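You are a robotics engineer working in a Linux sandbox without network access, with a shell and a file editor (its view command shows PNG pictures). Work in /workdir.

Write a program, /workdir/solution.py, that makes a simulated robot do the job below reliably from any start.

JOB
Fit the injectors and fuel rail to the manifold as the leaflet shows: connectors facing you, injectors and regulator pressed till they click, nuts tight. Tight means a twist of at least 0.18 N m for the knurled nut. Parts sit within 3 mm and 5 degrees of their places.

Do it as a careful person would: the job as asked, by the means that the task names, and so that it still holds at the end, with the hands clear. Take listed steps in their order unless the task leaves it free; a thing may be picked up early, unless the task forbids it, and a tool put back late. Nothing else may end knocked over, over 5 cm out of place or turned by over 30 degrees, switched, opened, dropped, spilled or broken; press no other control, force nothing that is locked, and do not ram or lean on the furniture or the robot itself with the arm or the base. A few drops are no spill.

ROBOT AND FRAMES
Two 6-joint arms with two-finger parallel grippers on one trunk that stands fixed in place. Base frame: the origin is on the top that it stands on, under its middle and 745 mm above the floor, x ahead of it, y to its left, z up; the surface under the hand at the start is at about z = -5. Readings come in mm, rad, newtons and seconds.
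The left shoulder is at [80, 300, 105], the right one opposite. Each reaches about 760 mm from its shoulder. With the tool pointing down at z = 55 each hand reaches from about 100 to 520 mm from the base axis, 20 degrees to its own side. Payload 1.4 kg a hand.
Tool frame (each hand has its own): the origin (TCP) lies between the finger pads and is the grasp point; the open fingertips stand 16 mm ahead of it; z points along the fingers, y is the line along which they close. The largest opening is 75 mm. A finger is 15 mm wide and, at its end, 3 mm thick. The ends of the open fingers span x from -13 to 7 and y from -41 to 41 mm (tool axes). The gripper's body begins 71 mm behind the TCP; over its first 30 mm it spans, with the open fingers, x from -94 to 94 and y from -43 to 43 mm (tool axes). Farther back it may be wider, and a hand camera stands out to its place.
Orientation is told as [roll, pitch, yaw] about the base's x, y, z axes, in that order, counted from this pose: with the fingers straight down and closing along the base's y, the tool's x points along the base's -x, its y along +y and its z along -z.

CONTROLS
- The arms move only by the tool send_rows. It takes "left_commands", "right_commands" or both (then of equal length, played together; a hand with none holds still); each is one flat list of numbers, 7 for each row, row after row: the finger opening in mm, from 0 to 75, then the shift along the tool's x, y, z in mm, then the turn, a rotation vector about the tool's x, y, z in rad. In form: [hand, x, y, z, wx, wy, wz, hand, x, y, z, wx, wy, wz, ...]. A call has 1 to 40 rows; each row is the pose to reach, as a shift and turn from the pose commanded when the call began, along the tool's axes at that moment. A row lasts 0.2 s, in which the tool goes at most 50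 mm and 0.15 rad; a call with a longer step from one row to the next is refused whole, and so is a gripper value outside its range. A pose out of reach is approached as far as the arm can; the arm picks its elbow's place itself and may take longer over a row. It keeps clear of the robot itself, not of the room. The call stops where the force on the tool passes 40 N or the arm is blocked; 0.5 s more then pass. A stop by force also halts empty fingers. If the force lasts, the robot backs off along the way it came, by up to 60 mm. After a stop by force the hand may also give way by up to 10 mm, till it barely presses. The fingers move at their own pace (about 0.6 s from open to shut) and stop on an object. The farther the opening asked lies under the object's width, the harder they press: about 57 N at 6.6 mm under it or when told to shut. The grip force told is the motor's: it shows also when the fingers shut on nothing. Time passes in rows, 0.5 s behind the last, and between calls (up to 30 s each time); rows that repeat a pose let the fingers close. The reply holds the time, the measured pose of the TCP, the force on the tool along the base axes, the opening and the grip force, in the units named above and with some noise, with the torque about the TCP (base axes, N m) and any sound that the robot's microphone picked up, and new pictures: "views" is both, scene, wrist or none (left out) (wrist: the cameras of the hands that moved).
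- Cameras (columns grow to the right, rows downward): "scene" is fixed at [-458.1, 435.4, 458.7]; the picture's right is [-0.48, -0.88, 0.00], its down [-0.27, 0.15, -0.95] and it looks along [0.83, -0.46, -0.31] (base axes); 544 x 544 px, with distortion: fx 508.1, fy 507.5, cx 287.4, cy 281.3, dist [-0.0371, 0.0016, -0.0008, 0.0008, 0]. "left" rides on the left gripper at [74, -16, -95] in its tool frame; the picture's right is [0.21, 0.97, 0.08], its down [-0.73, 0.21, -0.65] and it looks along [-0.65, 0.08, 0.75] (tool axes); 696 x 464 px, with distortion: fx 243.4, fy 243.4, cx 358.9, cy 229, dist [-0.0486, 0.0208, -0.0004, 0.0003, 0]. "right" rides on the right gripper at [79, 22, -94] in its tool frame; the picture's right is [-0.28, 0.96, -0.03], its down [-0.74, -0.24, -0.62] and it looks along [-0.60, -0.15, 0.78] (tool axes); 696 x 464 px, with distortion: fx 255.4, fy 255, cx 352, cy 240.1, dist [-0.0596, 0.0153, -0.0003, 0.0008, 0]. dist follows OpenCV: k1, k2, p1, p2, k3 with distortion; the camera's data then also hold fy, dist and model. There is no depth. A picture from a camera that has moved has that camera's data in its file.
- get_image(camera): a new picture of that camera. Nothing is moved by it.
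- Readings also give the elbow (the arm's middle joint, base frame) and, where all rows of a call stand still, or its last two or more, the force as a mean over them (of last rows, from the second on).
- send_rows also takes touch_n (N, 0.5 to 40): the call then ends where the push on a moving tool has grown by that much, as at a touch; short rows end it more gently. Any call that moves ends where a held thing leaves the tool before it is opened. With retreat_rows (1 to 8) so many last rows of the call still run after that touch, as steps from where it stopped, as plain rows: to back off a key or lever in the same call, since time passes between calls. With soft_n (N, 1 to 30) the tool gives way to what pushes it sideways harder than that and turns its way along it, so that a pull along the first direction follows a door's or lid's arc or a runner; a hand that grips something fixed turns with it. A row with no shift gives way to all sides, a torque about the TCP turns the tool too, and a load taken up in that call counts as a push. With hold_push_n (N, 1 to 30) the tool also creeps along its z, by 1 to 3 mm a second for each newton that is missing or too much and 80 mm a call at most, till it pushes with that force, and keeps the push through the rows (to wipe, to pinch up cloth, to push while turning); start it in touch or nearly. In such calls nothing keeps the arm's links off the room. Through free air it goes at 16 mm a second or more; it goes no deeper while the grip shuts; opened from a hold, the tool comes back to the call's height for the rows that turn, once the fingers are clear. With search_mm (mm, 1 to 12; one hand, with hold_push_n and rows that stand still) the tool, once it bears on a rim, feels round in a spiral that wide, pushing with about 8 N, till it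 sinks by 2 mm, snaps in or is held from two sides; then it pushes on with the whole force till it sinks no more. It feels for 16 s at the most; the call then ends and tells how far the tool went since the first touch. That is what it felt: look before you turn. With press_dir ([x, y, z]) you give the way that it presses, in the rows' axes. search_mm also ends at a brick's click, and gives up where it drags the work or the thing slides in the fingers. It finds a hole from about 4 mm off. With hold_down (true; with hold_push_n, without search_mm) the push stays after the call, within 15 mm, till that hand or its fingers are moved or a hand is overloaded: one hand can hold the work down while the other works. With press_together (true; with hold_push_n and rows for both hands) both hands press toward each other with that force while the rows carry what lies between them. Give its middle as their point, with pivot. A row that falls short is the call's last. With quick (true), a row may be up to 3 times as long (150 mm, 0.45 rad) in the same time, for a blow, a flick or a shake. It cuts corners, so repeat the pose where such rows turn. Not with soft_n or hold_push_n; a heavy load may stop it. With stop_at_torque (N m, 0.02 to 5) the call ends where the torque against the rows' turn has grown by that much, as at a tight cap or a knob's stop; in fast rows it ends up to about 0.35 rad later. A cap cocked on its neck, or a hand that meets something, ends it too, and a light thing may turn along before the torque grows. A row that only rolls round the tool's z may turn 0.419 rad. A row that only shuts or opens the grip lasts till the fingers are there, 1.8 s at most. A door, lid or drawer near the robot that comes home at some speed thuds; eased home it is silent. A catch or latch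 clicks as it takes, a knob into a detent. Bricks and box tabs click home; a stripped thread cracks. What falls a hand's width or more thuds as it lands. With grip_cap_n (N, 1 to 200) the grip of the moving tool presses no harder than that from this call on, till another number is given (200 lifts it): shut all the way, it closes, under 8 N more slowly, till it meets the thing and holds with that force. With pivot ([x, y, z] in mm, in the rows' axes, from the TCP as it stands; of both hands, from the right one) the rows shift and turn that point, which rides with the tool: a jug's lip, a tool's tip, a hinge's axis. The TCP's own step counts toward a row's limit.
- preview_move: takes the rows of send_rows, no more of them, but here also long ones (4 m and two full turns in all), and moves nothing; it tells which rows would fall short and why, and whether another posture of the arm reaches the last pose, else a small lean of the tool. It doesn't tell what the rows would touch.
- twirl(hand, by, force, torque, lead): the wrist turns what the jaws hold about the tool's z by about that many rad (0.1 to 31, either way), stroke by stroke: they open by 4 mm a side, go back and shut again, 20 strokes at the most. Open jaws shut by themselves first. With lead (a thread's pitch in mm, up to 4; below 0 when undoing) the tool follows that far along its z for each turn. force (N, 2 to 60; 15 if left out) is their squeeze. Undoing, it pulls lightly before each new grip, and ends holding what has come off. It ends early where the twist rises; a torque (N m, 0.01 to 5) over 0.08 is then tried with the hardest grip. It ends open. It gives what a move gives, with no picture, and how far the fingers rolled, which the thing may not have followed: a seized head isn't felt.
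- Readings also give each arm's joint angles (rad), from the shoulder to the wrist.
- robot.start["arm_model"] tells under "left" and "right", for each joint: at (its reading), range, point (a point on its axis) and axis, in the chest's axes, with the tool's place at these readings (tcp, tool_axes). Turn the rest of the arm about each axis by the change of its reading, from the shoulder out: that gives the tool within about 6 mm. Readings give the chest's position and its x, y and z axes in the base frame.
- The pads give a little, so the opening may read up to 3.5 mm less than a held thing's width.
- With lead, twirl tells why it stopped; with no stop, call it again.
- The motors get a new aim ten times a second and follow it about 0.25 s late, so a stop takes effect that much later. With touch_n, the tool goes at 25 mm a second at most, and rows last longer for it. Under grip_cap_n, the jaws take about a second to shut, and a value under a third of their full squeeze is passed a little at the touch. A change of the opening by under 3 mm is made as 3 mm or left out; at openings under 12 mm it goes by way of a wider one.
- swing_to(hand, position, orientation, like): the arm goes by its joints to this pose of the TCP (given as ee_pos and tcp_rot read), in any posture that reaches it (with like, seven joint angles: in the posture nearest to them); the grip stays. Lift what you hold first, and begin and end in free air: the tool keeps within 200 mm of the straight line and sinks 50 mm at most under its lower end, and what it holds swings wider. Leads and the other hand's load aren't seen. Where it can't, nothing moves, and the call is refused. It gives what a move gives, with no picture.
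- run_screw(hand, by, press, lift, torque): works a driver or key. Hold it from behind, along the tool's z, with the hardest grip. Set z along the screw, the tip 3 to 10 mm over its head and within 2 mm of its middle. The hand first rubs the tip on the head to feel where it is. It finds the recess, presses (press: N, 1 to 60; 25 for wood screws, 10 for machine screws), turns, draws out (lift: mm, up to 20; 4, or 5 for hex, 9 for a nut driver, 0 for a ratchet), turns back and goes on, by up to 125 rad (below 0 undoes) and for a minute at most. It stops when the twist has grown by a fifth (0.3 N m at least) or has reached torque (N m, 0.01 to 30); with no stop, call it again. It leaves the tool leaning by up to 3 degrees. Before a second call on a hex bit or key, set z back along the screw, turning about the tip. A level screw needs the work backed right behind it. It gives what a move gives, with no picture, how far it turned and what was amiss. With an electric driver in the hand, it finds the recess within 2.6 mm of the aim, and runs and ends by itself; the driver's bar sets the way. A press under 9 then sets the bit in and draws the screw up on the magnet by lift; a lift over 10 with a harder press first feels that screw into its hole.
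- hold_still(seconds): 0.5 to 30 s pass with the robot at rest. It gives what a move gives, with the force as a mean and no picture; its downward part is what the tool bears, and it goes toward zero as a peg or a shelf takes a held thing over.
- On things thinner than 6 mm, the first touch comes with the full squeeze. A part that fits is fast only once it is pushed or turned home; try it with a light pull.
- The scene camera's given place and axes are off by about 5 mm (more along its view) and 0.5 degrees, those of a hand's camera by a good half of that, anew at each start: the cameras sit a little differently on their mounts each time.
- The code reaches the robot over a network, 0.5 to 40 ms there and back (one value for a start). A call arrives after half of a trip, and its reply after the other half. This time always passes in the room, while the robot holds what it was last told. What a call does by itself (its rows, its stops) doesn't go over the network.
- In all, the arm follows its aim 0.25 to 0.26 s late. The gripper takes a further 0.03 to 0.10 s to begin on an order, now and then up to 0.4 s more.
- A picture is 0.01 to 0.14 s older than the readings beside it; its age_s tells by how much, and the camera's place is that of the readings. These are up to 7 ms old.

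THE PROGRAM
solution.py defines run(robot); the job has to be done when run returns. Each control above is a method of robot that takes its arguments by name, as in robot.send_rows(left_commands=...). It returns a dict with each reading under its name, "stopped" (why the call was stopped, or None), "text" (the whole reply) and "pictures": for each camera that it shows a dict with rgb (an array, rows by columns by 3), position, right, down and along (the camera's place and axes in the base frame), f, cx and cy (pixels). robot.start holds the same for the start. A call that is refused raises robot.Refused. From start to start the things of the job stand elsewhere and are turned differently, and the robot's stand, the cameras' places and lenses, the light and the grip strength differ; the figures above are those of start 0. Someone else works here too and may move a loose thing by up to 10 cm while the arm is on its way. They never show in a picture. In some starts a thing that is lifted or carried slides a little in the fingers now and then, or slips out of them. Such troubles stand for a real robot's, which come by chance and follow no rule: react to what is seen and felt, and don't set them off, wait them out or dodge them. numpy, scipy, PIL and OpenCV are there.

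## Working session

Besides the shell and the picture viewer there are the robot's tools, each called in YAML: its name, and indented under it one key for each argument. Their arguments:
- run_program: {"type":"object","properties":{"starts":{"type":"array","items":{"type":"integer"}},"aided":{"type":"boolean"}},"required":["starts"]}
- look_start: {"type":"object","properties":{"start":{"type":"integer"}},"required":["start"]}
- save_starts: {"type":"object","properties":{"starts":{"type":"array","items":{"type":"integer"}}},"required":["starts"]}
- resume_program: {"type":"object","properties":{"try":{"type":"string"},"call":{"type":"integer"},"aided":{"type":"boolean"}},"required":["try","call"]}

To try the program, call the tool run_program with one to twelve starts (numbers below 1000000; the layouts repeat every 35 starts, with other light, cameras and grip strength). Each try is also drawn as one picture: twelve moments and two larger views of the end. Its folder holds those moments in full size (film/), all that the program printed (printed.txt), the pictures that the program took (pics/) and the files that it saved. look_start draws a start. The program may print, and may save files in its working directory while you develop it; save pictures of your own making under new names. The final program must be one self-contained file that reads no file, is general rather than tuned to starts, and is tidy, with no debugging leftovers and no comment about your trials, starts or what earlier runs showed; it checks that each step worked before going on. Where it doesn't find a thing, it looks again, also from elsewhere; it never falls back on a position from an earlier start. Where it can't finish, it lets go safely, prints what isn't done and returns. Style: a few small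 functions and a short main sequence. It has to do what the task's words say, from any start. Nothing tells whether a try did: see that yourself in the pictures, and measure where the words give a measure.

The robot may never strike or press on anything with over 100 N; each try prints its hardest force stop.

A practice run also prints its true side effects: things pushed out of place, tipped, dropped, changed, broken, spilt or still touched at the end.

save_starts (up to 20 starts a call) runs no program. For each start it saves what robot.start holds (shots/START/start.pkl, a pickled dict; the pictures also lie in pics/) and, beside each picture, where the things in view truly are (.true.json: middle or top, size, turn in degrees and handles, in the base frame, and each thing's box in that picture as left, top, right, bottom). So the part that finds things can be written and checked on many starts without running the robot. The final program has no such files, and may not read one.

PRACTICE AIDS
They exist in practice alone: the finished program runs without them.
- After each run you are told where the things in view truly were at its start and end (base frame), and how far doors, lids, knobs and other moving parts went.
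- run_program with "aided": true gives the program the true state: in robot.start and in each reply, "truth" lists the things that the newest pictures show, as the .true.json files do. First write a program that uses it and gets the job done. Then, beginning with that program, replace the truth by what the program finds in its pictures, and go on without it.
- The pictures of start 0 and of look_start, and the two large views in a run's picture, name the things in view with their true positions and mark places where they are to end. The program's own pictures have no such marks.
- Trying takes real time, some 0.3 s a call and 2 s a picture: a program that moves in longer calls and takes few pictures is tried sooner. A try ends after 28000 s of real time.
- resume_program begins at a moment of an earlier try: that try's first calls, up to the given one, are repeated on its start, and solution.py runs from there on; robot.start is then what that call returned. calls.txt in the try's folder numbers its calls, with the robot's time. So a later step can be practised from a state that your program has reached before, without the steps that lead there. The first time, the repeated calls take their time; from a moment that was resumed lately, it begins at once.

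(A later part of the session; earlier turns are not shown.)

```bash
cd /workdir && ls && wc -l src/*.py && ls runs | tail -15
```

```text
a1.py
a10.py
a11.py
a12.py
a13.py
a14.py
a15.py
a16.py
a17.py
a18.py
a19.py
a2.py
a20.py
a21.py
a3.py
a4.py
a5.py
a6.py
a7.py
a8.py
a9.py
build.py
c1.py
cal_test.py
d1.py
d2.py
d3.py
d4.py
dbg.py
design.py
dev.py
e.py
e1.py
e2.py
e3.py
e4.py
e5.py
e6.py
e7.py
ed.py
err1.py
f1.py
fitkin.py
g1.py
g2.py
g3.py
g4.py
k1.py
k2.py
k3.py
k4.py
k5.py
k6.py
k7.py
k8.py
k9.py
kin.py
l1.py
lg
m1.py
m2.py
m3.py
m4.py
m5.py
mem.py
mont.py
o1.py
oldfit.py
p1.py
p10.py
p11.py
p12.py
p13.py
p14.py
p15.py
p2.py
p3.py
p4.py
p4defs.py
p4m.py
p5.py
p6.py
p7.py
p8.py
p9.py
pd.py
pf.py
pfit.py
pg.py
pics
probe_lib.py
ps.py
recal.py
runs
s1.py
s2.py
s3.py
s4.py
s5.py
s6.py
s7.py
s8.py
sfm.py
shots
solution.py
src
st
st_old
start0
sv
t1.py
t2.py
tri.py
v
vis0.py
vw.py
w1.py
z1.py
z2.py
z3.py
z4.py
z5.py
z6.py
    81 src/a_geom.py
    63 src/b_kin.py
   276 src/c_arm.py
   105 src/d_cal.py
   119 src/e_shape.py
    44 src/f_models.py
    83 src/g_fit.py
   328 src/h_find.py
   103 src/i_move.py
   166 src/j_bench.py
   261 src/k_grip.py
   276 src/l_job.py
  1905 total
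037_start19
037_start20
037_start21
037_start22
037_start3
038_start1
038_start10
038_start14
038_start15
038_start16
038_start17
038_start2
038_start23
038_start24
038_start5
```

```bash
cd /workdir && cat src/l_job.py
```

```text
# ---------------------------------------------------------------- fitting the parts

# Heights in the manifold's drawing: of the seat's rim, below which the part has entered, and of its end place;
# then how far off the middle it may be when it has entered, and the push with which it is set in.
Seat = collections.namedtuple("Seat", "rim entered end play push")
SEATS = {"seal": Seat(4, 6, 0, 1.6, 0), "spacer": Seat(STUD_TOP, 93, 4, 3, 1), "injector": Seat(9.6, 7.3, -8.8, 5, 8),
         "rail": Seat(STUD_TOP - 6, 87, RAIL_HEIGHT, 3, 10), "nut": Seat(STUD_TOP, 95, 74, 2, 2), "regulator": Seat(110, 111, 100, 1.4, 9)}
TIGHT = 0.32


def offset(site, t):
    """How far a pose is off a site: sideways, upward, by tilt and by turn."""
    local = inverse(site) @ t
    return norm(local[:2, 3]), local[2, 3], np.arccos(min(local[2, 2], 1)), np.arctan2(local[1, 0], local[0, 0])


def inspect(bench, arm, thing):
    """Measures with both cameras where a thing is on the manifold."""
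    pictures = bench.view([arm, bench.other(arm)], apply(thing.pose, thing.kind.shape.skin(7)), thing)
    if not bench.refit(thing, [bench.register(picture) for picture in pictures], tumbled=True):
        raise Moved(f"the {thing.kind.name} is not where it was put")


def watch(bench, arm):
    """Brings the other hand's camera to where it sees the held thing, from another side than this hand's."""
    points = apply(arm.held, arm.part.kind.shape.skin(7) * [1.15, 1.15, 1])
    poor = [999 * Y] if arm.part.kind.radius < 25 else [999 * X, 999 * Z]
    bench.view([bench.other(arm)], points[points[:, 2] < np.median(points[:, 2])], arm.part, apply(arm.tool, [arm.mount[:3, 3], *poor]))


def feel_in(bench, arm, goal, seat):
    """Lowers the held thing into the mouth of its seat; if it lands on the rim, measures and tries again."""
    rim, entered = (np.array(seat[:2]) - seat.end) * bench.scale
    for attempt in range(12):
        if arm.settle(shifted(goal, (rim + 9) * Z) @ inverse(arm.grip), 2, arm.grip[:3, 3], 7) > 5:
            break
        if attempt % 4 == 0:
            watch(bench, arm)
        sight(bench, arm)
        if not attempt: save_state(bench, 'over ' + arm.part.kind.name)  # DBG
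        tool = shifted(goal, RANDOM.normal(size=3) * [1, 1, 0] * min(0.15 * attempt, 0.8)) @ inverse(arm.grip)
        arm.settle(shifted(tool, (rim + 3.5) * Z), 1.1, arm.grip[:3, 3], 3, 3)
        before = (arm.held - goal)[:3, 3] - rim * Z  # DBG
        arm.trace(shifted(tool, (entered - 4) * Z), speed=1.5)
        felt = (arm.held - goal)[:3, 3] - rim * Z  # DBG
        if seat.push and offset(goal, arm.held)[1] < entered + 1:
            sight(bench, arm)
        aside, height, _, _ = offset(goal, arm.held)
        log('    feel', before, '->', felt, 'seen', (arm.held - goal)[:3, 3] - rim * Z, arm.reply[arm.name + '_ft_force'], true(arm.part, arm))  # DBG
        if aside < seat.play and height < entered:
            return
        arm.rise(rim + 6 - height)
    raise Mishap(f"the {arm.part.kind.name} doesn't go in")


def press(arm, force, point, tool=None):
    """Goes down to a tool pose while it presses at a point, and eases off again. Tells whether it clicked."""
    tool = arm.tool if tool is None else tool
    arm.trace(shifted(tool, -Z), speed=(norm((tool - arm.tool)[:3, 3]) + 1) / 12, lean=arm.lean(-force * Z, point))
    clicked = arm.heard_click()
    log('    press', force, (arm.tool - tool)[:3, 3], arm.reply[arm.name + '_ft_force'], clicked)  # DBG
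    arm.play(np.linspace(arm.aim, arm.motors + arm.bias, 5)[1:])
    return clicked or arm.heard_click()


def set_in(bench, thing, site):
    """Brings a thing to its site and sets it in far enough to stay there."""
    seat = SEATS[thing.kind.name]
    arm, goal = bring(bench, thing, site, (seat.rim - seat.end) * bench.scale + 18)
    for _ in range(4):
        feel_in(bench, arm, goal, seat)
        if seat.push:
            bench.park(bench.other(arm))
            thing.fast = press(arm, seat.push, goal[:3, 3], goal @ inverse(arm.grip))
        if not seat.push or thing.fast or offset(site, arm.held)[1] < (seat.rim - 2.5 - seat.end) * bench.scale:
            let_go(arm)
            return arm
    raise Mishap(f"the {thing.kind.name} can't be pushed in")


def reach(bench, thing, force=0.0, turn=0.0):
    """Brings a hand over a thing that it can press with the force and turn. Returns arm, hold, tool and possible turn."""
    ways, step = [], YAWS[1] * np.sign(turn)
    for arm in bench.arms:
        transfer = Transfer(bench, arm, thing, thing.pose)
        q = np.nan_to_num(arm.joints_for(thing.pose @ transfer.grips.tools))
        lean = -force * arm.jacobian(q, thing.middle)[..., 2, :] / STIFFNESS / 1000
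        costs = worst = transfer.taking + 3 * norm(lean) + 30 * np.maximum(0.02 - arm.margin(q + lean), 0)
        for count in range(min(int(np.ceil(abs(turn) / YAWS[1])), 28) + 1):
            worst = np.maximum(worst, np.roll(costs, -count * int(np.sign(turn)), -1))
            total = worst + norm((q - arm.joints) * LEVERS) / 1000 + 3 * max(abs(turn) - abs(count * step), 0)
            best = np.unravel_index(total.argmin(), total.shape)
            ways.append((total[best], arm, best[0], transfer.grips.tools[best], min(turn, count * step, key=abs)))
    cost, arm, hold, tool, turn = min(ways, key=lambda way: way[0])
    if np.isinf(cost):
        raise Mishap(f"no hand can get at the {thing.kind.name}")
    log('  reach', thing.kind.name, '%.2f' % cost, arm.name, 'hold', hold, 'pitch %.0f' % np.degrees(np.arctan2(tool[2, 0], -tool[2, 2])), 'turn %.0f' % np.degrees(turn))  # DBG
    bench.approach(arm, thing.pose @ tool, HOVER, grips_for(thing.kind, bench.scale).openings[hold])
    bench.register(arm.look())
    return arm, hold, tool, turn


def push_seal(bench, thing, site):
    """Pushes a seal that lies on its ring down into it, with the fingertips."""
    thing.pose = shifted(site, 3 * Z)
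    arm, _, tool, _ = reach(bench, thing, 20)
    arm.opening = 4
    arm.settle(shifted(thing.pose @ tool, 11 * Z), 1.2)
    press(arm, 18, thing.middle, thing.pose @ tool)
    thing.pose = shifted(site, Z)
    arm.rise(HOVER)
    return arm


def close_on(bench, thing, site, force, turn):
    """Grips a thing that stands in its seat. Returns the arm, its pose with the thing upright, and the possible turn."""
    leaning, (_, height, _, yaw) = thing.pose, offset(site, thing.pose)
    thing.pose = site @ pose(height * Z, about(Z, yaw))
    arm, _, tool, turn = reach(bench, thing, force, turn)
    near = pose((leaning @ tool)[:3, 3], (thing.pose @ tool)[:3, :3])
    arm.settle(shifted(near, 20 * Z), 1.5)
    arm.settle(near, 1.5, tries=2, speed=5)
    arm.set_jaws(0)
    return arm, thing.pose @ tool, turn


def swivel(arm, tool, site, first, last):
    """Takes the hand round a site's axis, between two angles counted from a tool pose."""
    angles = np.linspace(first, last, 2 + int(abs(last - first) / 0.12))[1:]
    tools = site @ pose(axes=about(Z, angles)) @ inverse(site) @ tool
    arm.trace(*tools, speed=44)
    return tools[-1]


def click_in(bench, thing, site):
    """Turns a thing in its seat the right way round, and then presses it till it clicks."""
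    _, height, _, yaw = offset(site, thing.pose)
    wanted, home = 0 if thing.kind.round or abs(yaw) < 0.03 else -yaw, thing.fast and height < 1.5
    arm, tool, turn = close_on(bench, thing, site, 0 if home else 28, wanted)
    if turn:
        tool = swivel(arm, tool, site, 0, turn)
        thing.pose = thing.pose @ pose(axes=about(Z, turn))
    if turn == wanted and not home:
        thing.fast = any(press(arm, force, site[:3, 3], shifted(tool, -height * Z)) for force in (15, 22, 28, 34)) or thing.fast
        thing.pose = shifted(thing.pose, -height * Z)
    arm.set_jaws(arm.width + 14)
    arm.rise(HOVER)
    return arm


def widest_stroke(bench, arm, nut):
    """The widest turn that an arm can give a nut in one go, and the tool pose midway through it."""
    step, width = np.radians(2.5), grips_for(nut.kind, bench.scale).widths[0]
    yaws, pitches = step * np.arange(-72, 72), step * np.arange(-18, 4)[:, None]
    tools = nut.pose @ pose(8.5 * bench.scale * Z, about(Z, yaws) @ about(Y, pitches) @ DOWN) @ pose([-0.5, 0, -16])
    runs = 1 * np.isfinite(tool_costs(arm, tools, width, width + 6, sum(bench.screens(nut), Shape()), 8))
    for k in range(1, len(yaws)):
        runs[:, k] *= runs[:, k - 1] + 1
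    pitch, last = np.unravel_index((runs - 7 * abs(pitches)).argmax(), runs.shape)
    return step * (runs[pitch, last] - 1), arm, tools[pitch, last - runs[pitch, last] // 2]


def screw_down(bench, nut, site):
    """Runs a nut some turns down its stud, in short strokes beside the rail, or until it is tight."""
    height, width = offset(site, nut.pose)[1], grips_for(nut.kind, bench.scale).widths[0]
    nut.pose = shifted(site, max(height - 4, -1) * Z)
    stroke, arm, tool = max((widest_stroke(bench, arm, nut) for arm in bench.arms), key=lambda way: way[0])
    if stroke < 0.15:
        raise Mishap("no hand can turn the nut")
    log('  stroke %.1f' % height, arm.name, np.degrees([stroke, np.arccos(-tool[2, 2])]))  # DBG
    bench.approach(arm, tool, 35, width + 7)
    bench.register(arm.look())
    above, angle = arm.within_reach(shifted(tool, 8 * Z) @ pose(-6 * Z)), 0
    arm.settle(above, 1.5)
    arm.settle(tool, 1.5, tries=2, speed=5)
    for _ in range(int(22 / stroke)):
        arm.learn(swivel(arm, tool, site, angle, stroke / 2), 0.25)
        miss = arm.tool[:3, 3] + 16 * arm.tool[:3, 2] - tool[:3, 3] - 16 * tool[:3, 2]  # DBG
        arm.set_jaws(0, 30 if height > 6.5 else 200)
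        angle = stroke * RANDOM.uniform(-0.15, 0.2)
        swivel(arm, tool, site, stroke / 2, angle)
        nut.fast = arm.width > width - 5 and arm.reply[arm.name + "_torque"][2] > TIGHT
        log('      s', miss, arm.width, arm.reply[arm.name + '_finger_force'], arm.reply[arm.name + '_torque'])  # DBG
        if not nut.fast:
            swivel(arm, tool, site, angle, angle := -stroke / 2)
        arm.set_jaws(width + 6)
        if nut.fast:
            break
    swivel(arm, tool, site, angle, 0)
    arm.trace(above, arm.within_reach(shifted(above, 20 * Z)))
    return arm


def recover(bench, thing, mishap):
    """Puts back what a hand still holds, gets the hands clear, and looks for a thing that is lost."""
    log('MISHAP', mishap, [f.name for f in traceback.extract_tb(mishap.__traceback__)][1:], true(thing))  # DBG
    save_state(bench, 'mishap')  # DBG
    thing.mishaps += 1
    lost = isinstance(mishap, Moved) or any(arm.part and arm.width < 4 for arm in bench.arms)
    if bench.latest and not isinstance(mishap, Hemmed):
        bench.latest[0].shunned.append(bench.latest[1])
    for arm in bench.arms:
        with contextlib.suppress(Mishap):
            if arm.part and arm.width > 4:
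                arm.rise(HOVER)
                put_down(bench, arm, arm.part.pose)
        with contextlib.suppress(Mishap):
            if arm.part:
                lost = True
                let_go(arm)
            elif min(clearance(arm, arm.joints[None], arm.width, sum(bench.screens(), Shape()))) < 10:
                arm.set_jaws(arm.width + 8)
                arm.rise(HOVER)
    if lost or thing.mishaps % 3 == 0:
        bench.find_again(thing)


def in_the_way(bench, thing, site):
    """The nearest other loose part at the site. For a thing that is hemmed in: the nearest beside it, or else itself."""
    room = thing.shape if thing.hemmed else thing.kind.shape.moved(site)
    gaps = {other: room.gap(apply(other.pose, other.kind.skin), 60).min() + 25 * other.mishaps * thing.hemmed
            for other in bench.things if other is not thing and not other.fitted and other.kind.name in SEATS}
    return min((other for other in gaps if gaps[other] < (45 if thing.hemmed else 15)), key=gaps.get, default=thing if thing.hemmed else None)


def sits(thing, site):
    aside, height, tilt, yaw = offset(site, thing.pose)
    log('  inspect', thing.kind.name, 'aside %.1f height %.1f tilt %.1f yaw %.1f' % (aside, height, 57.3 * tilt, 57.3 * yaw), thing.fast, true(thing))  # DBG
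    near = abs(height) < 2.8 if thing.fast else abs(height) < 1.5 and thing.kind.name in ("seal", "spacer", "rail")
    return near and aside < 2.5 and tilt < 0.07 and (thing.kind.round or abs(yaw) < 0.045)


def install(bench, name, at, finish):
    """Works at one site until a part is seen to sit there as it should."""
    seat, entered = SEATS[name], False
    site = bench.site(at, seat.end)
    for arm in bench.arms:
        arm.shunned.clear()
    for _ in range(24):
        thing = min(bench.loose(name), key=lambda thing: (way := norm((thing.pose - site)[:3, 3])) + 200 * thing.mishaps * (way > 20))
        aside, height, tilt, _ = offset(site, thing.pose)
        entered = (aside < (9 if thing.fast else 4 if seat.push else 3) and tilt < (0.2 if entered else 0.42)
                   and height < (seat.entered - seat.end) * bench.scale + 1)
        blocker, thing.hemmed = None if entered else in_the_way(bench, thing, site), False
        try:
            if blocker:
                set_aside(bench, blocker)
            else:
                inspect(bench, (finish if entered else set_in)(bench, thing, site), thing)
                thing.fitted = sits(thing, site)
                save_state(bench, ('done ' if thing.fitted else 'seen ') + name)  # DBG
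        except Mishap as mishap:
            thing.hemmed = isinstance(mishap, Hemmed) or (isinstance(mishap, Moved) and thing.mishaps > 1)
            recover(bench, blocker or thing, mishap)
        if thing.fitted:
            return
    raise Mishap(f"a {name} could not be fitted")


STEPS = [("seal", PORTS, push_seal), ("spacer", STUDS, set_in), ("injector", PORTS, click_in), ("rail", [(0, 0)], click_in),
         ("nut", STUDS, screw_down), ("regulator", [SOCKET], click_in)]


def run(robot):
    left, bench = [(name, at, finish) for name, sites, finish in STEPS for at in sites], None
    try:
        bench = Bench([Arm(robot, name) for name in ("left", "right")])
        while left:
            install(bench, *left[0])
            del left[0]
    except Mishap as mishap:
        print(f"Stopped, as {mishap}. Not fitted: {', '.join(step[0] for step in left)}.")
    for arm in bench.arms if bench else ():
        bench.park(arm)
```

```bash
cd /workdir && cat src/k_grip.py src/i_move.py
```

```text
# ---------------------------------------------------------------- taking and carrying

# The point gripped, how far ahead of the TCP it lies, the width there, how much wider the fingers open, and a cost.
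Hold = collections.namedtuple("Hold", "point depth width spare cost axes", defaults=[np.eye(3)])
MAKESHIFT = 3
HOLDS = {"seal": [Hold(5.5 * Z, 16, 20, 12, 0), Hold(5.5 * Z, 16, 20, 6, 1), Hold(7.5 * Z, 16, 20, 8, 2), Hold(5 * Z, 13, 20, 6, MAKESHIFT)],
         "spacer": [Hold(54 * Z, 8, 18.8, 12, 0)] + [Hold(z * Z, 13, 18.8, 6, MAKESHIFT) for z in (10, 33, 57)],
         "injector": [Hold(78 * Z, 11, 12, 12, 0), Hold(28 * Z, 11, 19, 12, 0.7),
                      Hold((-17.5, 0, 52.4), 11, 12, 9, MAKESHIFT, about(Y, -np.pi / 2))]
         + [Hold(z * Z, 13.5, width, 6, MAKESHIFT + abs(z - 45) / 50) for z, width in ((10, 9.6), (26, 19), (39, 20), (76, 12))],
         "nut": [Hold(6 * Z, 16, 25.6, 12, 0), Hold(9.5 * Z, 13, 25.6, 6, 2)],
         "regulator": [Hold(40 * Z, 9, 31.4, 12, 0), Hold(42 * Z, 10, 31.4, 12, 0.3), Hold(27 * Z, 6, 40, 12, 1.5),
                       Hold(37.5 * Z, 13, 31.4, 6, MAKESHIFT)],
         "rail": [Hold((0, y, 23), 8, 17.6, 12, abs(y + 10) / 30) for y in (-10, 15, -35)]
         + [Hold((0, y, 23), 13, 17.6, 6, MAKESHIFT + abs(y + 10) / 30) for y in (-10, 25, -45)]
         + [Hold((0, -10, 23.4), 12, 17.8, 10, MAKESHIFT, about(Y, side * np.pi / 2)) for side in (-1, 1)]}
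# Tilts at which a toppled thing may be put down on its way back to standing; from the slight ones it rocks upright.
HALFWAY = {"seal": [0.75], "nut": [np.pi / 2], "spacer": [np.pi / 2], "rail": [-0.3, 0.6, -np.pi / 2]}
WEIGHTS = {"rail": 2.5, "regulator": 0.7}
SQUEEZE = {"seal": 7, "spacer": 35, "injector": 45, "nut": 25, "regulator": 45, "rail": 200}
PITCHES, YAWS = np.radians(np.arange(-180, 180, 7.5)), np.radians(np.arange(0, 360, 7.5))
HOVER, ASKEW = 40, 0.45


class Grips:
    """All the tool poses, in a thing's own frame, in which the fingers may close on it: by hold, pitch and yaw."""

    def __init__(self, kind, scale):
        points, depths, widths, spares, costs, axes = map(np.array, zip(*HOLDS[kind.name]))
        turns = pose(axes=about(Z, YAWS) @ about(Y, PITCHES[:, None]) @ DOWN)
        self.tools = pose(scale * points, axes)[:, None, None] @ turns @ pose(-depths[:, None] * Z - 0.5 * X)[:, None, None]
        self.widths, self.openings = scale * widths, scale * widths + spares
        self.proper = (costs[:, None, None] < MAKESHIFT) & (PITCHES[:, None] > -1.45) & (PITCHES[:, None] < 1.8)

        def gaps(openings, rises):
            return np.array([[kind.shape.gap(apply(shifted(row, np.outer(rises, Z)[:, None]), hand_balls(round(opening))[:, :3]), 2).min((0, 2))
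                              for row in tools] for tools, opening in zip(self.tools, openings)])
        flat = kind.name in ("seal", "nut", "rail")
        self.costs = np.where(gaps(self.widths + 1.5, [0]) > 0, costs[:, None, None] + (3 if flat else 0.4) * PITCHES[:, None] ** 2, np.inf)
        self.frees = gaps(self.widths + 12, [10, 20, 35]) > 1


grips_for = functools.lru_cache(maxsize=None)(Grips)


def tool_costs(arm, tools, width, opening, solid, lift, wanted=True, least=0.6):
    """How awkward it is to come down to each tool pose from so far above; infinite where it can't be done."""
    result = np.full(tools.shape[:-2], np.inf)
    wanted = wanted & (apply(tools, np.vstack((fingers(round(opening)) + PALM).solids))[..., 2].min(-1) > -0.5)
    q = arm.joints_for(shifted(tools[wanted], np.outer([0, 0.2, 0.55, 1], lift * Z)[:, None]))
    margins = arm.margin(q).min(0)
    costs = np.where(margins > 0.025, 4 * np.maximum(0.2 - margins, 0) + 2.5 * np.maximum(0.85 - q[0, :, 2], 0)
                     + 2 * np.maximum(q[0, :, 2] + q[0, :, 3] / 2 - 2.8, 0)
                     + 3 * ramp(TRUNK.gap((tools[wanted] @ arm.mount)[:, :3, 3], 62), 62, 38)
                     + sum(2 * np.exp(-(norm((q[0] - bad) * LEVERS) / 150) ** 2) for bad in arm.shunned), np.inf)
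    for level, opening in [(q[0], width + 2), *((level, opening) for level in q)]:
        left = np.flatnonzero(np.isfinite(costs))
        for batch in (left[first:first + 200] for first in range(0, len(left), 200)):
            gaps, heights = clearance(arm, level[batch], opening, solid, most=6)
            costs[batch] += np.where((gaps > least) & (heights > -0.6), 0.04 * np.maximum(6 - gaps, 0) ** 2 + 3 * (gaps < 0.6), np.inf)
    result[wanted] = costs
    return result


def yaw_costs(kind, exact):
    """The cost of putting a thing down turned about its axis, by yaw at taking and yaw at putting."""
    turns = abs((YAWS - YAWS[:, None] + np.pi) % (2 * np.pi) - np.pi)
    return 0 * turns if kind.round else np.where(turns < 0.01, 0, np.inf) if exact else 0.3 * turns


class Transfer:
    """The ways in which one arm can take a thing from where it lies."""

    def __init__(self, bench, arm, thing, start, anyhow=False):
        self.arm, self.kind, self.grips = arm, thing.kind, grips_for(thing.kind, bench.scale)
        other = bench.other(arm)
        self.solid = sum(bench.screens(thing), arm_shape(other, other.true_joints(PARK, 0)))
        wanted = np.isfinite(self.grips.costs) & (self.grips.proper | anyhow)
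        self.taking = self.costs(start, HOVER, wanted, -2 if anyhow else 0.6) + self.grips.costs

    def costs(self, t, lift, wanted, least=0.6):
        tools = t @ self.grips.tools
        wanted = wanted & ((abs(tools[..., 2, 1]) < ASKEW) | (self.kind.name == "rail"))
        return 4 * abs(tools[..., 2, 1]) + [tool_costs(self.arm, tools[k], width, self.grips.openings[k], self.solid, lift, wanted[k], least)
                                            for k, width in enumerate(self.grips.widths)]

    def to(self, place, lift, final):
        """The cheapest way to a place: cost, arm, number of the hold, tool in the thing's frame, and the thing's pose there."""
        turning = yaw_costs(self.kind, exact=self.kind.name == "rail" or not final)
        taking = np.where((self.grips.frees | (place[2, 2] < 0.99)) & (self.grips.proper | (not final)), self.taking, np.inf)[..., None] + turning
        putting = self.costs(shifted(place, 3 * final * Z), lift - 3 * final, np.isfinite(taking.min(-2)))
        total = taking + (2 * (putting + self.grips.costs) if final else putting)[..., None, :]
        hold, pitch, taken, put = np.unravel_index(total.argmin(), total.shape)
        tools = self.grips.tools[hold, pitch]
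        return total.min(), self.arm, hold, tools[taken], place @ tools[put] @ inverse(tools[taken])


def cheapest(transfers, place, lift, final):
    return min((transfer.to(place, lift, final) for transfer in transfers), key=lambda way: way[0])


def free_places(bench, thing):
    """Resting poses on the bench with room round them, the roomiest and handiest first."""
    spots = RANDOM.uniform([150, -420, 0], [420, 420, 0], (600, 3))
    rests = thing.kind.rests
    if thing.kind.name in HALFWAY:
        rests = thing.kind.resting(np.outer([0] + HALFWAY[thing.kind.name] * int(thing.pose[2, 2] < 0.5), Y))
    places = pose(spots, about(Z, RANDOM.uniform(-np.pi, np.pi, 600))) @ RANDOM.choice(rests, 600)
    room = sum(bench.screens(thing), Shape()).gap(apply(places, thing.kind.shape.skin(10)), 50).min(1)
    return places[[k for k in np.argsort(abs(spots[:, 1]) / 12 - room) if room[k] > 12]]


def plan(bench, thing, place, lift):
    """A way to the place or, failing that, to a spot on the bench from which there is one. Tells which it is."""
    transfers = [Transfer(bench, arm, thing, thing.pose, anyhow=True) for arm in bench.arms]
    best = cheapest(transfers, place, lift, True) if place is not None else (np.inf,)
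    least, direct, tried = best[0] - 1.2, True, 0
    for spot in free_places(bench, thing)[:150] if least > min(transfer.taking.min() for transfer in transfers) + 2.5 else []:
        there = cheapest(transfers, spot, HOVER, False)
        if there[0] < least:
            on = [Transfer(bench, arm, thing, there[4]) for arm in bench.arms] if place is not None else []
            cost, tried = there[0] + (min(cheapest(on, place, lift, True)[0], 100 - 80 * spot[2, 2]) if on else 0), tried + 1
            if cost < least:
                least, best, direct = cost, there, False
            if tried >= (6 if least < 20 else 20 if least < 60 else 40):
                break
    if np.isinf(best[0]):
        raise Hemmed(f"no hand can take the {thing.kind.name}")
    log('plan', thing.kind.name, thing.middle, 'direct' if direct else 'relay', '%.2f' % best[0], best[1].name, 'hold', best[2], 'pitch %.0f' % np.degrees(np.arctan2(best[3][2, 0], -best[3][2, 2])), best[4][:3, 3])  # DBG
    return direct, *best[1:]


def drawn_back(tool):
    """The pose near a grip from which the open hand can go straight up, with no finger under the thing."""
    return tool @ pose(-18 * Z * (abs(tool[2, 1]) > ASKEW + 0.05))


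def take(bench, arm, thing, hold, tool):
    """Looks at a thing from just above it and, unless it has shifted, grips it and lifts it."""
    grips, expected = grips_for(thing.kind, bench.scale), thing.pose
    bench.approach(arm, thing.pose @ tool, HOVER, grips.openings[hold])
    picture = arm.look()
    if arm.doubt(arm.motors) > 1:
        align(picture, thing.kind.shape, thing.pose, bench.screens(thing), 0)
    if not bench.refit(thing, [picture]):
        raise Moved(f"the {thing.kind.name} is gone")
    if norm((thing.pose @ tool - expected @ tool)[:3, 3]) > 5:
        return
    near = drawn_back(thing.pose @ tool)
    arm.settle(shifted(near, 32 * Z), 2, tries=2)
    arm.settle(shifted(near, 14 * Z), 1.5)
    arm.settle(near, 1.2, tries=3, speed=5)
    if not np.allclose(near, thing.pose @ tool):
        arm.settle(thing.pose @ tool, 1.2, tries=3, speed=5)
    arm.set_jaws(0, SQUEEZE[thing.kind.name])
    log('  grip', thing.kind.name, 'width', arm.width, 'of %.1f' % grips.widths[hold], arm.reply[arm.name + '_finger_force'], 'off', (inverse(thing.pose @ tool) @ arm.tool)[:3, 3])  # DBG
    if not (-9 if thing.kind.name == "seal" else -4.5) < arm.width - grips.widths[hold] < 3:
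        arm.set_jaws(grips.openings[hold])
        arm.rise(HOVER)
        raise Moved(f"the fingers missed the {thing.kind.name}")
    slid = (inverse(arm.tool) @ thing.pose @ tool)[:3, 3] * [1, 0, 1]
    arm.part, thing.fast = thing, False
    arm.grip = arm.first_grip = shifted(inverse(tool), slid)
    arm.bias = arm.bias + arm.lean(WEIGHTS.get(thing.kind.name, 0) * Z, thing.middle)
    arm.rise(HOVER)


def let_go(arm):
    arm.part.pose, arm.part = arm.held, None
    arm.trace(arm.tool)
    arm.set_jaws(arm.width + 13)
    arm.bias = np.zeros(6)
    arm.trace(drawn_back(arm.tool), speed=5)
    arm.rise(60)


def sight(bench, arm):
    """Measures with both cameras how a thing that is held over the manifold sits in the hand."""
    kind, pictures = arm.part.kind, [bench.register(hand.look()) for hand in bench.arms]
    screens = bench.screens() + [(fingers(round(arm.width)) + PALM + PALM.moved(pose([-3, 0, 6]))).moved(arm.tool)]
    first, pads, across, fits = arm.tool @ arm.first_grip, apply(arm.tool, [10 * Z])[0], arm.first_grip[1] * [1, 1, 1, 0], []
    squash = np.eye(4) - np.outer(across, across) * (1 - (arm.width + 1) / (20 * bench.scale) if kind.name == "seal" else 0)
    for slide, tries, worth in (2.5, 60, 1), (6, 200, 0.75):
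        twists = leeway(first, [slide, 0.5, slide], [0.012, 0.025 * slide, 0.012], pads, arm.tool[:3, :3])
        t, support, _ = fit(kind.shape, first @ squash, pictures, twists, screens, tries, 7 + 2 * slide)
        fits.append((worth * support, t @ np.linalg.inv(squash)))
        if support > 0.8 * kind.support:
            break
    support, t = max(fits, key=lambda one: one[0])
    log('    sight', kind.name, '%.2f' % support, len(fits), (twist_between(arm.held, t).reshape(2, 3) @ arm.tool[:3, :3] * [[1], [57]]).ravel())  # DBG
    snap('sight', kind, t @ squash, pictures, screens)  # DBG
    if support > 0.4 * kind.support:
        arm.grip = inverse(arm.tool) @ t


def put_down(bench, arm, place):
    thing, tool = arm.part, place @ inverse(arm.grip)
    bench.approach(arm, tool, HOVER)
    arm.settle(shifted(tool, 8 * Z), 2)
    arm.trace(shifted(tool, -1.5 * Z), speed=3)
    let_go(arm)
    thing.pose = place
    if thing.kind.name in ("seal", "rail") and place[2, 2] < 0.99:
        raise Moved(f"the {thing.kind.name} was left to rock")


def bring(bench, thing, place, lift):
    """Carries a thing to so far above a place, by way of the bench if need be. Returns the arm and the pose to reach."""
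    for _ in range(5):
        direct, arm, hold, tool, goal = plan(bench, thing, place, lift)
        take(bench, arm, thing, hold, tool)
        if arm.part and direct:
            bench.approach(arm, goal @ tool, lift)
            return arm, goal
        if arm.part:
            put_down(bench, arm, goal)
    raise Mishap(f"the {thing.kind.name} can't be brought to its place")


def plan_shove(bench, arm, thing):
    """The best stroke by which the shut fingers push a thing toward open ground: its cost, the arm, and the first and last pose."""
    count, skin, ways, solid = 50000, apply(thing.pose, thing.kind.shape.skin(3)), circle(36), bench.solid(arm, thing)
    room = sum(bench.screens(thing), Shape()).gap(skin + np.multiply.outer([0, 15, 30, 45], ways)[:, :, None], 40).min(-1)
    costs = np.where(room.min(0) > min(room[0, 0], 2) - 2, norm(thing.middle + 45 * ways - 250 * X) / 30 - room[-1] / 15, np.inf)
    k, behind, share = RANDOM.integers(36, size=count), RANDOM.uniform(8, 55, (count, 1)), RANDOM.uniform(0.1, 0.6, count)
    tips = thing.middle * [1, 1, 0] + np.outer(skin[:, 2].min() + share * np.ptp(skin[:, 2]), Z) - behind * ways[k]
    firsts = pose(tips, spin(RANDOM.normal(size=(count, 3)) * [0.5, 0.5, 0]) @ about(Z, RANDOM.choice(YAWS, count)) @ DOWN) @ pose(-16 * Z)
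    costs = costs[k] + behind[:, 0] / 15 + share + tool_costs(arm, firsts, 0, 2, solid + thing.shape, HOVER, np.isfinite(costs[k]))
    for part in 0.35, 0.7, 1:
        lasts = shifted(firsts, part * (behind + 30) * ways[k])
        costs += tool_costs(arm, lasts, 0, 2, solid, 20, np.isfinite(costs)) / 3
    return costs.min(), arm, firsts[costs.argmin()], lasts[costs.argmin()]


def shove(bench, thing):
    for arm in bench.arms:
        bench.park(arm)
    cost, arm, first, last = min((plan_shove(bench, arm, thing) for arm in bench.arms), key=lambda way: way[0])
    if np.isinf(cost):
        raise Hemmed(f"no hand can get at the {thing.kind.name}")
    log('shove', thing.kind.name, arm.name, '%.2f' % cost, first[:3, 3], last[:3, 3], first[:3, 2])  # DBG
    bench.approach(arm, first, HOVER, 1)
    arm.settle(shifted(first, 14 * Z), 1.5)
    arm.settle(first, 1.5, tries=2, speed=5)
    arm.trace(last, speed=2.5)
    arm.rise(HOVER)
    thing.pose = shifted(thing.pose, (last - first)[:3, 3] / 2)
    raise Moved(f"the {thing.kind.name} was pushed along")


def set_aside(bench, thing):
    """Puts a thing where there is room round it; if no hand can take it, it is pushed."""
    try:
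        _, arm, hold, tool, goal = plan(bench, thing, None, HOVER)
    except Hemmed:
        return shove(bench, thing)
    take(bench, arm, thing, hold, tool)
    if arm.part:
        put_down(bench, arm, goal)


# ---------------------------------------------------------------- keeping clear

LEVERS = np.array([400, 450, 400, 230, 180, 130])


@functools.lru_cache(maxsize=None)
def hand_balls(opening):
    """Points on the gripper, each with the room that it needs."""
    coarse, fine = FINGER.skin(9), FINGER.skin(3)
    finger = np.vstack([fine[fine[:, 2] > -10], coarse[coarse[:, 2] <= -10]]) + [0, opening / 2, 0]
    points = np.vstack([finger, finger * [1, -1, 1], PALM.skin(14)])
    return np.c_[points, np.clip(0.05 * (norm(points - 16 * Z) - 20), 0, 5)]


def balls(arm, q, opening, load=np.zeros((0, 3))):
    """Centres and radii of balls that cover a load, the hand, its camera and, last, the arm."""
    tool, joints, axes = arm.links(q)
    camera = np.c_[np.linspace([-20, 0, -125], apply(arm.mount, [-12 * Z])[0], 5), [10, 10, 10, 12, 20]]
    hand = np.vstack([np.c_[load, np.zeros(len(load))], hand_balls(round(opening)), camera])
    shoulder, elbow, wrist, centre = np.moveaxis(joints[..., 1:5, :], -2, 0)
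    links = [centre - 58 * arm.side * axes[..., 4, :], wrist, 0.75 * wrist + 0.25 * elbow, 0.45 * wrist + 0.55 * elbow,
             elbow, 0.7 * elbow + 0.3 * shoulder]
    centres = np.concatenate([apply(tool, hand[:, :3]), np.stack(links, -2)], -2)
    return apply(arm.trim @ arm.foot, centres), np.r_[hand[:, 3], 40, 40, 42, 50, 60, 42]


def arm_shape(arm, q):
    """The room that an arm takes up, with some to spare."""
    centres, radii = balls(arm, q, arm.width)
    ball = np.vstack([circle(8), 0.6 * circle(4) + 0.9 * Z, 0.6 * circle(4) - 0.9 * Z])
    shape = fingers(round(arm.width)) + PALM + (arm.part.kind.shape.moved(arm.grip) if arm.part else Shape())
    return shape.moved(arm.tool_at(q)) + Shape([centre + 1.25 * radius * ball
                                                for centre, radius in [*zip(centres[-11:], radii[-11:]), (arm.base + 10 * X, 66)]])


def clearance(arm, q, opening, solid, load=np.zeros((0, 3)), most=25):
    """For each posture, how far the arm stays from the solid and from its own upper arm, and how far above the bench."""
    centres, radii = balls(arm, q, opening, load)
    gaps = np.concatenate([solid.gap(centres[:, :-11], most + 5), solid.gap(centres[:, -11:], most + 60)], 1) - radii
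    shoulder, elbow = np.moveaxis(arm.links(q)[1][:, 1:3, None], 1, 0)
    ahead, way = centres[:, -7::-5] - shoulder, unit(elbow - shoulder)
    own = norm(ahead - np.clip((ahead * way).sum(-1), 0, UPPER_ARM)[..., None] * way) - 53
    return np.minimum(gaps.min(1), own.min(1)), (centres[..., 2] - radii).min(1)


def route(arm, goal, opening, solid, load):
    """Postures by which the arm gets to a goal, keeping the more clear the farther it is from both ends."""
    ends = np.array([arm.joints, goal])
    if np.isnan(goal).any():
        raise Mishap("a pose is out of reach")
    end_gaps, end_heights = clearance(arm, ends, opening, solid, load)

    def free(q):
        away = np.maximum(norm((q[:, None] - ends) * LEVERS) - 50, 0)
        gaps, heights = clearance(arm, q, opening, solid, load)
        return ((gaps >= np.minimum(22, (np.minimum(0.7 * end_gaps - 0.5, np.minimum(end_gaps - 0.5, 10)) + 0.12 * away).min(1)))
                & (heights >= np.minimum(85, (end_heights - 8 + 0.25 * away).min(1))))

    centres = np.vstack([ends, ends.mean(0)])
    rises = np.zeros((3, 6))
    rises[:, 1:3] = np.linalg.pinv(arm.jacobian(centres, arm.forward(centres)[:, :3, 3])[:, :3, 1:3], rcond=0.08)[..., 2]
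    for spread in (0.0004, 0.0015, 0.003):
        nodes = (centres + RANDOM.uniform(20, 260, (25, 3, 1)) * (rises + spread * RANDOM.normal(size=(25, 3, 6)))).reshape(-1, 6)
        nodes = arm.true_joints(np.clip(np.vstack([nodes, PARK]), *(arm.limits + [0.03, -0.03]).T), 0)
        nodes = np.vstack([ends, nodes[free(nodes)]])
        lengths, tested = norm((nodes[:, None] - nodes) * LEVERS) + 60, set()
        while len(tested) < 150 and (before := dijkstra(lengths, indices=0, return_predecessors=True)[1])[1] >= 0:
            path = [1]
            while path[0]:
                path.insert(0, before[path[0]])
            for a, b in set(itertools.pairwise(path)) - tested:
                tested.add((a, b))
                if not free(np.linspace(nodes[a], nodes[b], int(lengths[a, b] / 16))).all():
                    lengths[a, b] = lengths[b, a] = 0
                    break
            else:
                return nodes[path[1:]]
    raise Mishap(f"the {arm.name} arm finds no free way")


def viewpoint(arm, points, landmarks, solid, screen, other_eyes):
    """A posture from which the arm's camera sees the points well, and the landmarks too, from another side than other eyes."""
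    middle, count = points.mean(0), 30000
    ways = unit(RANDOM.normal(size=(count, 3)) * [1, 1, 0.6] + 0.9 * Z)
    distances = RANDOM.uniform(150, 300, count) + 0.3 * norm(points - middle).max()
    right = unit(np.cross(ways, RANDOM.normal(size=(count, 3))))
    axes = np.stack([right, np.cross(right, ways), -ways], -1) @ spin(RANDOM.normal(size=(count, 3)) * [0.12, 0.25, 0] - 0.3 * X)
    cameras = pose(middle + distances[:, None] * ways, axes)
    q, seen = arm.joints_for(cameras @ inverse(arm.mount)), apply(inverse(cameras), np.vstack([middle, landmarks]))
    outside = ramp((abs(seen[..., :2] / np.maximum(seen[..., 2:], 1) + [0, 0.15]) / [1.3, 0.7]).max(-1), 0.65, 1)
    costs = distances / 120 + norm((q - arm.joints) * LEVERS) / 1200 + 2 * outside[:, 0] + 2 * outside[:, 1:].mean(1) ** (1 if landmarks is points else 2)
    costs += sum(2 * (ways @ unit(eye - middle)) ** 2 for eye in other_eyes) + norm((q[:, None] - SURVEY) * LEVERS).min(1) / 400
    order = np.flatnonzero((arm.margin(q) > 0.05) & (ways[:, 2] > 0.3))
    order, least, best = order[np.argsort(costs[order])][:3000], np.inf, np.full(6, np.nan)
    while len(order) and costs[order[0]] + 0.5 < least:
        batch, order = order[:150], order[150:]
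        gaps, heights = clearance(arm, q[batch], arm.width, solid)
        for k in batch[(gaps >= 25) & (heights > 50)][:25]:
            cost = costs[k] + 5 * screen.hides(cameras[k, :3, 3], np.vstack([points, points + 12 * unit(points - middle)])).mean()
            least, best = (cost, q[k]) if cost < least else (least, best)
    return best
```

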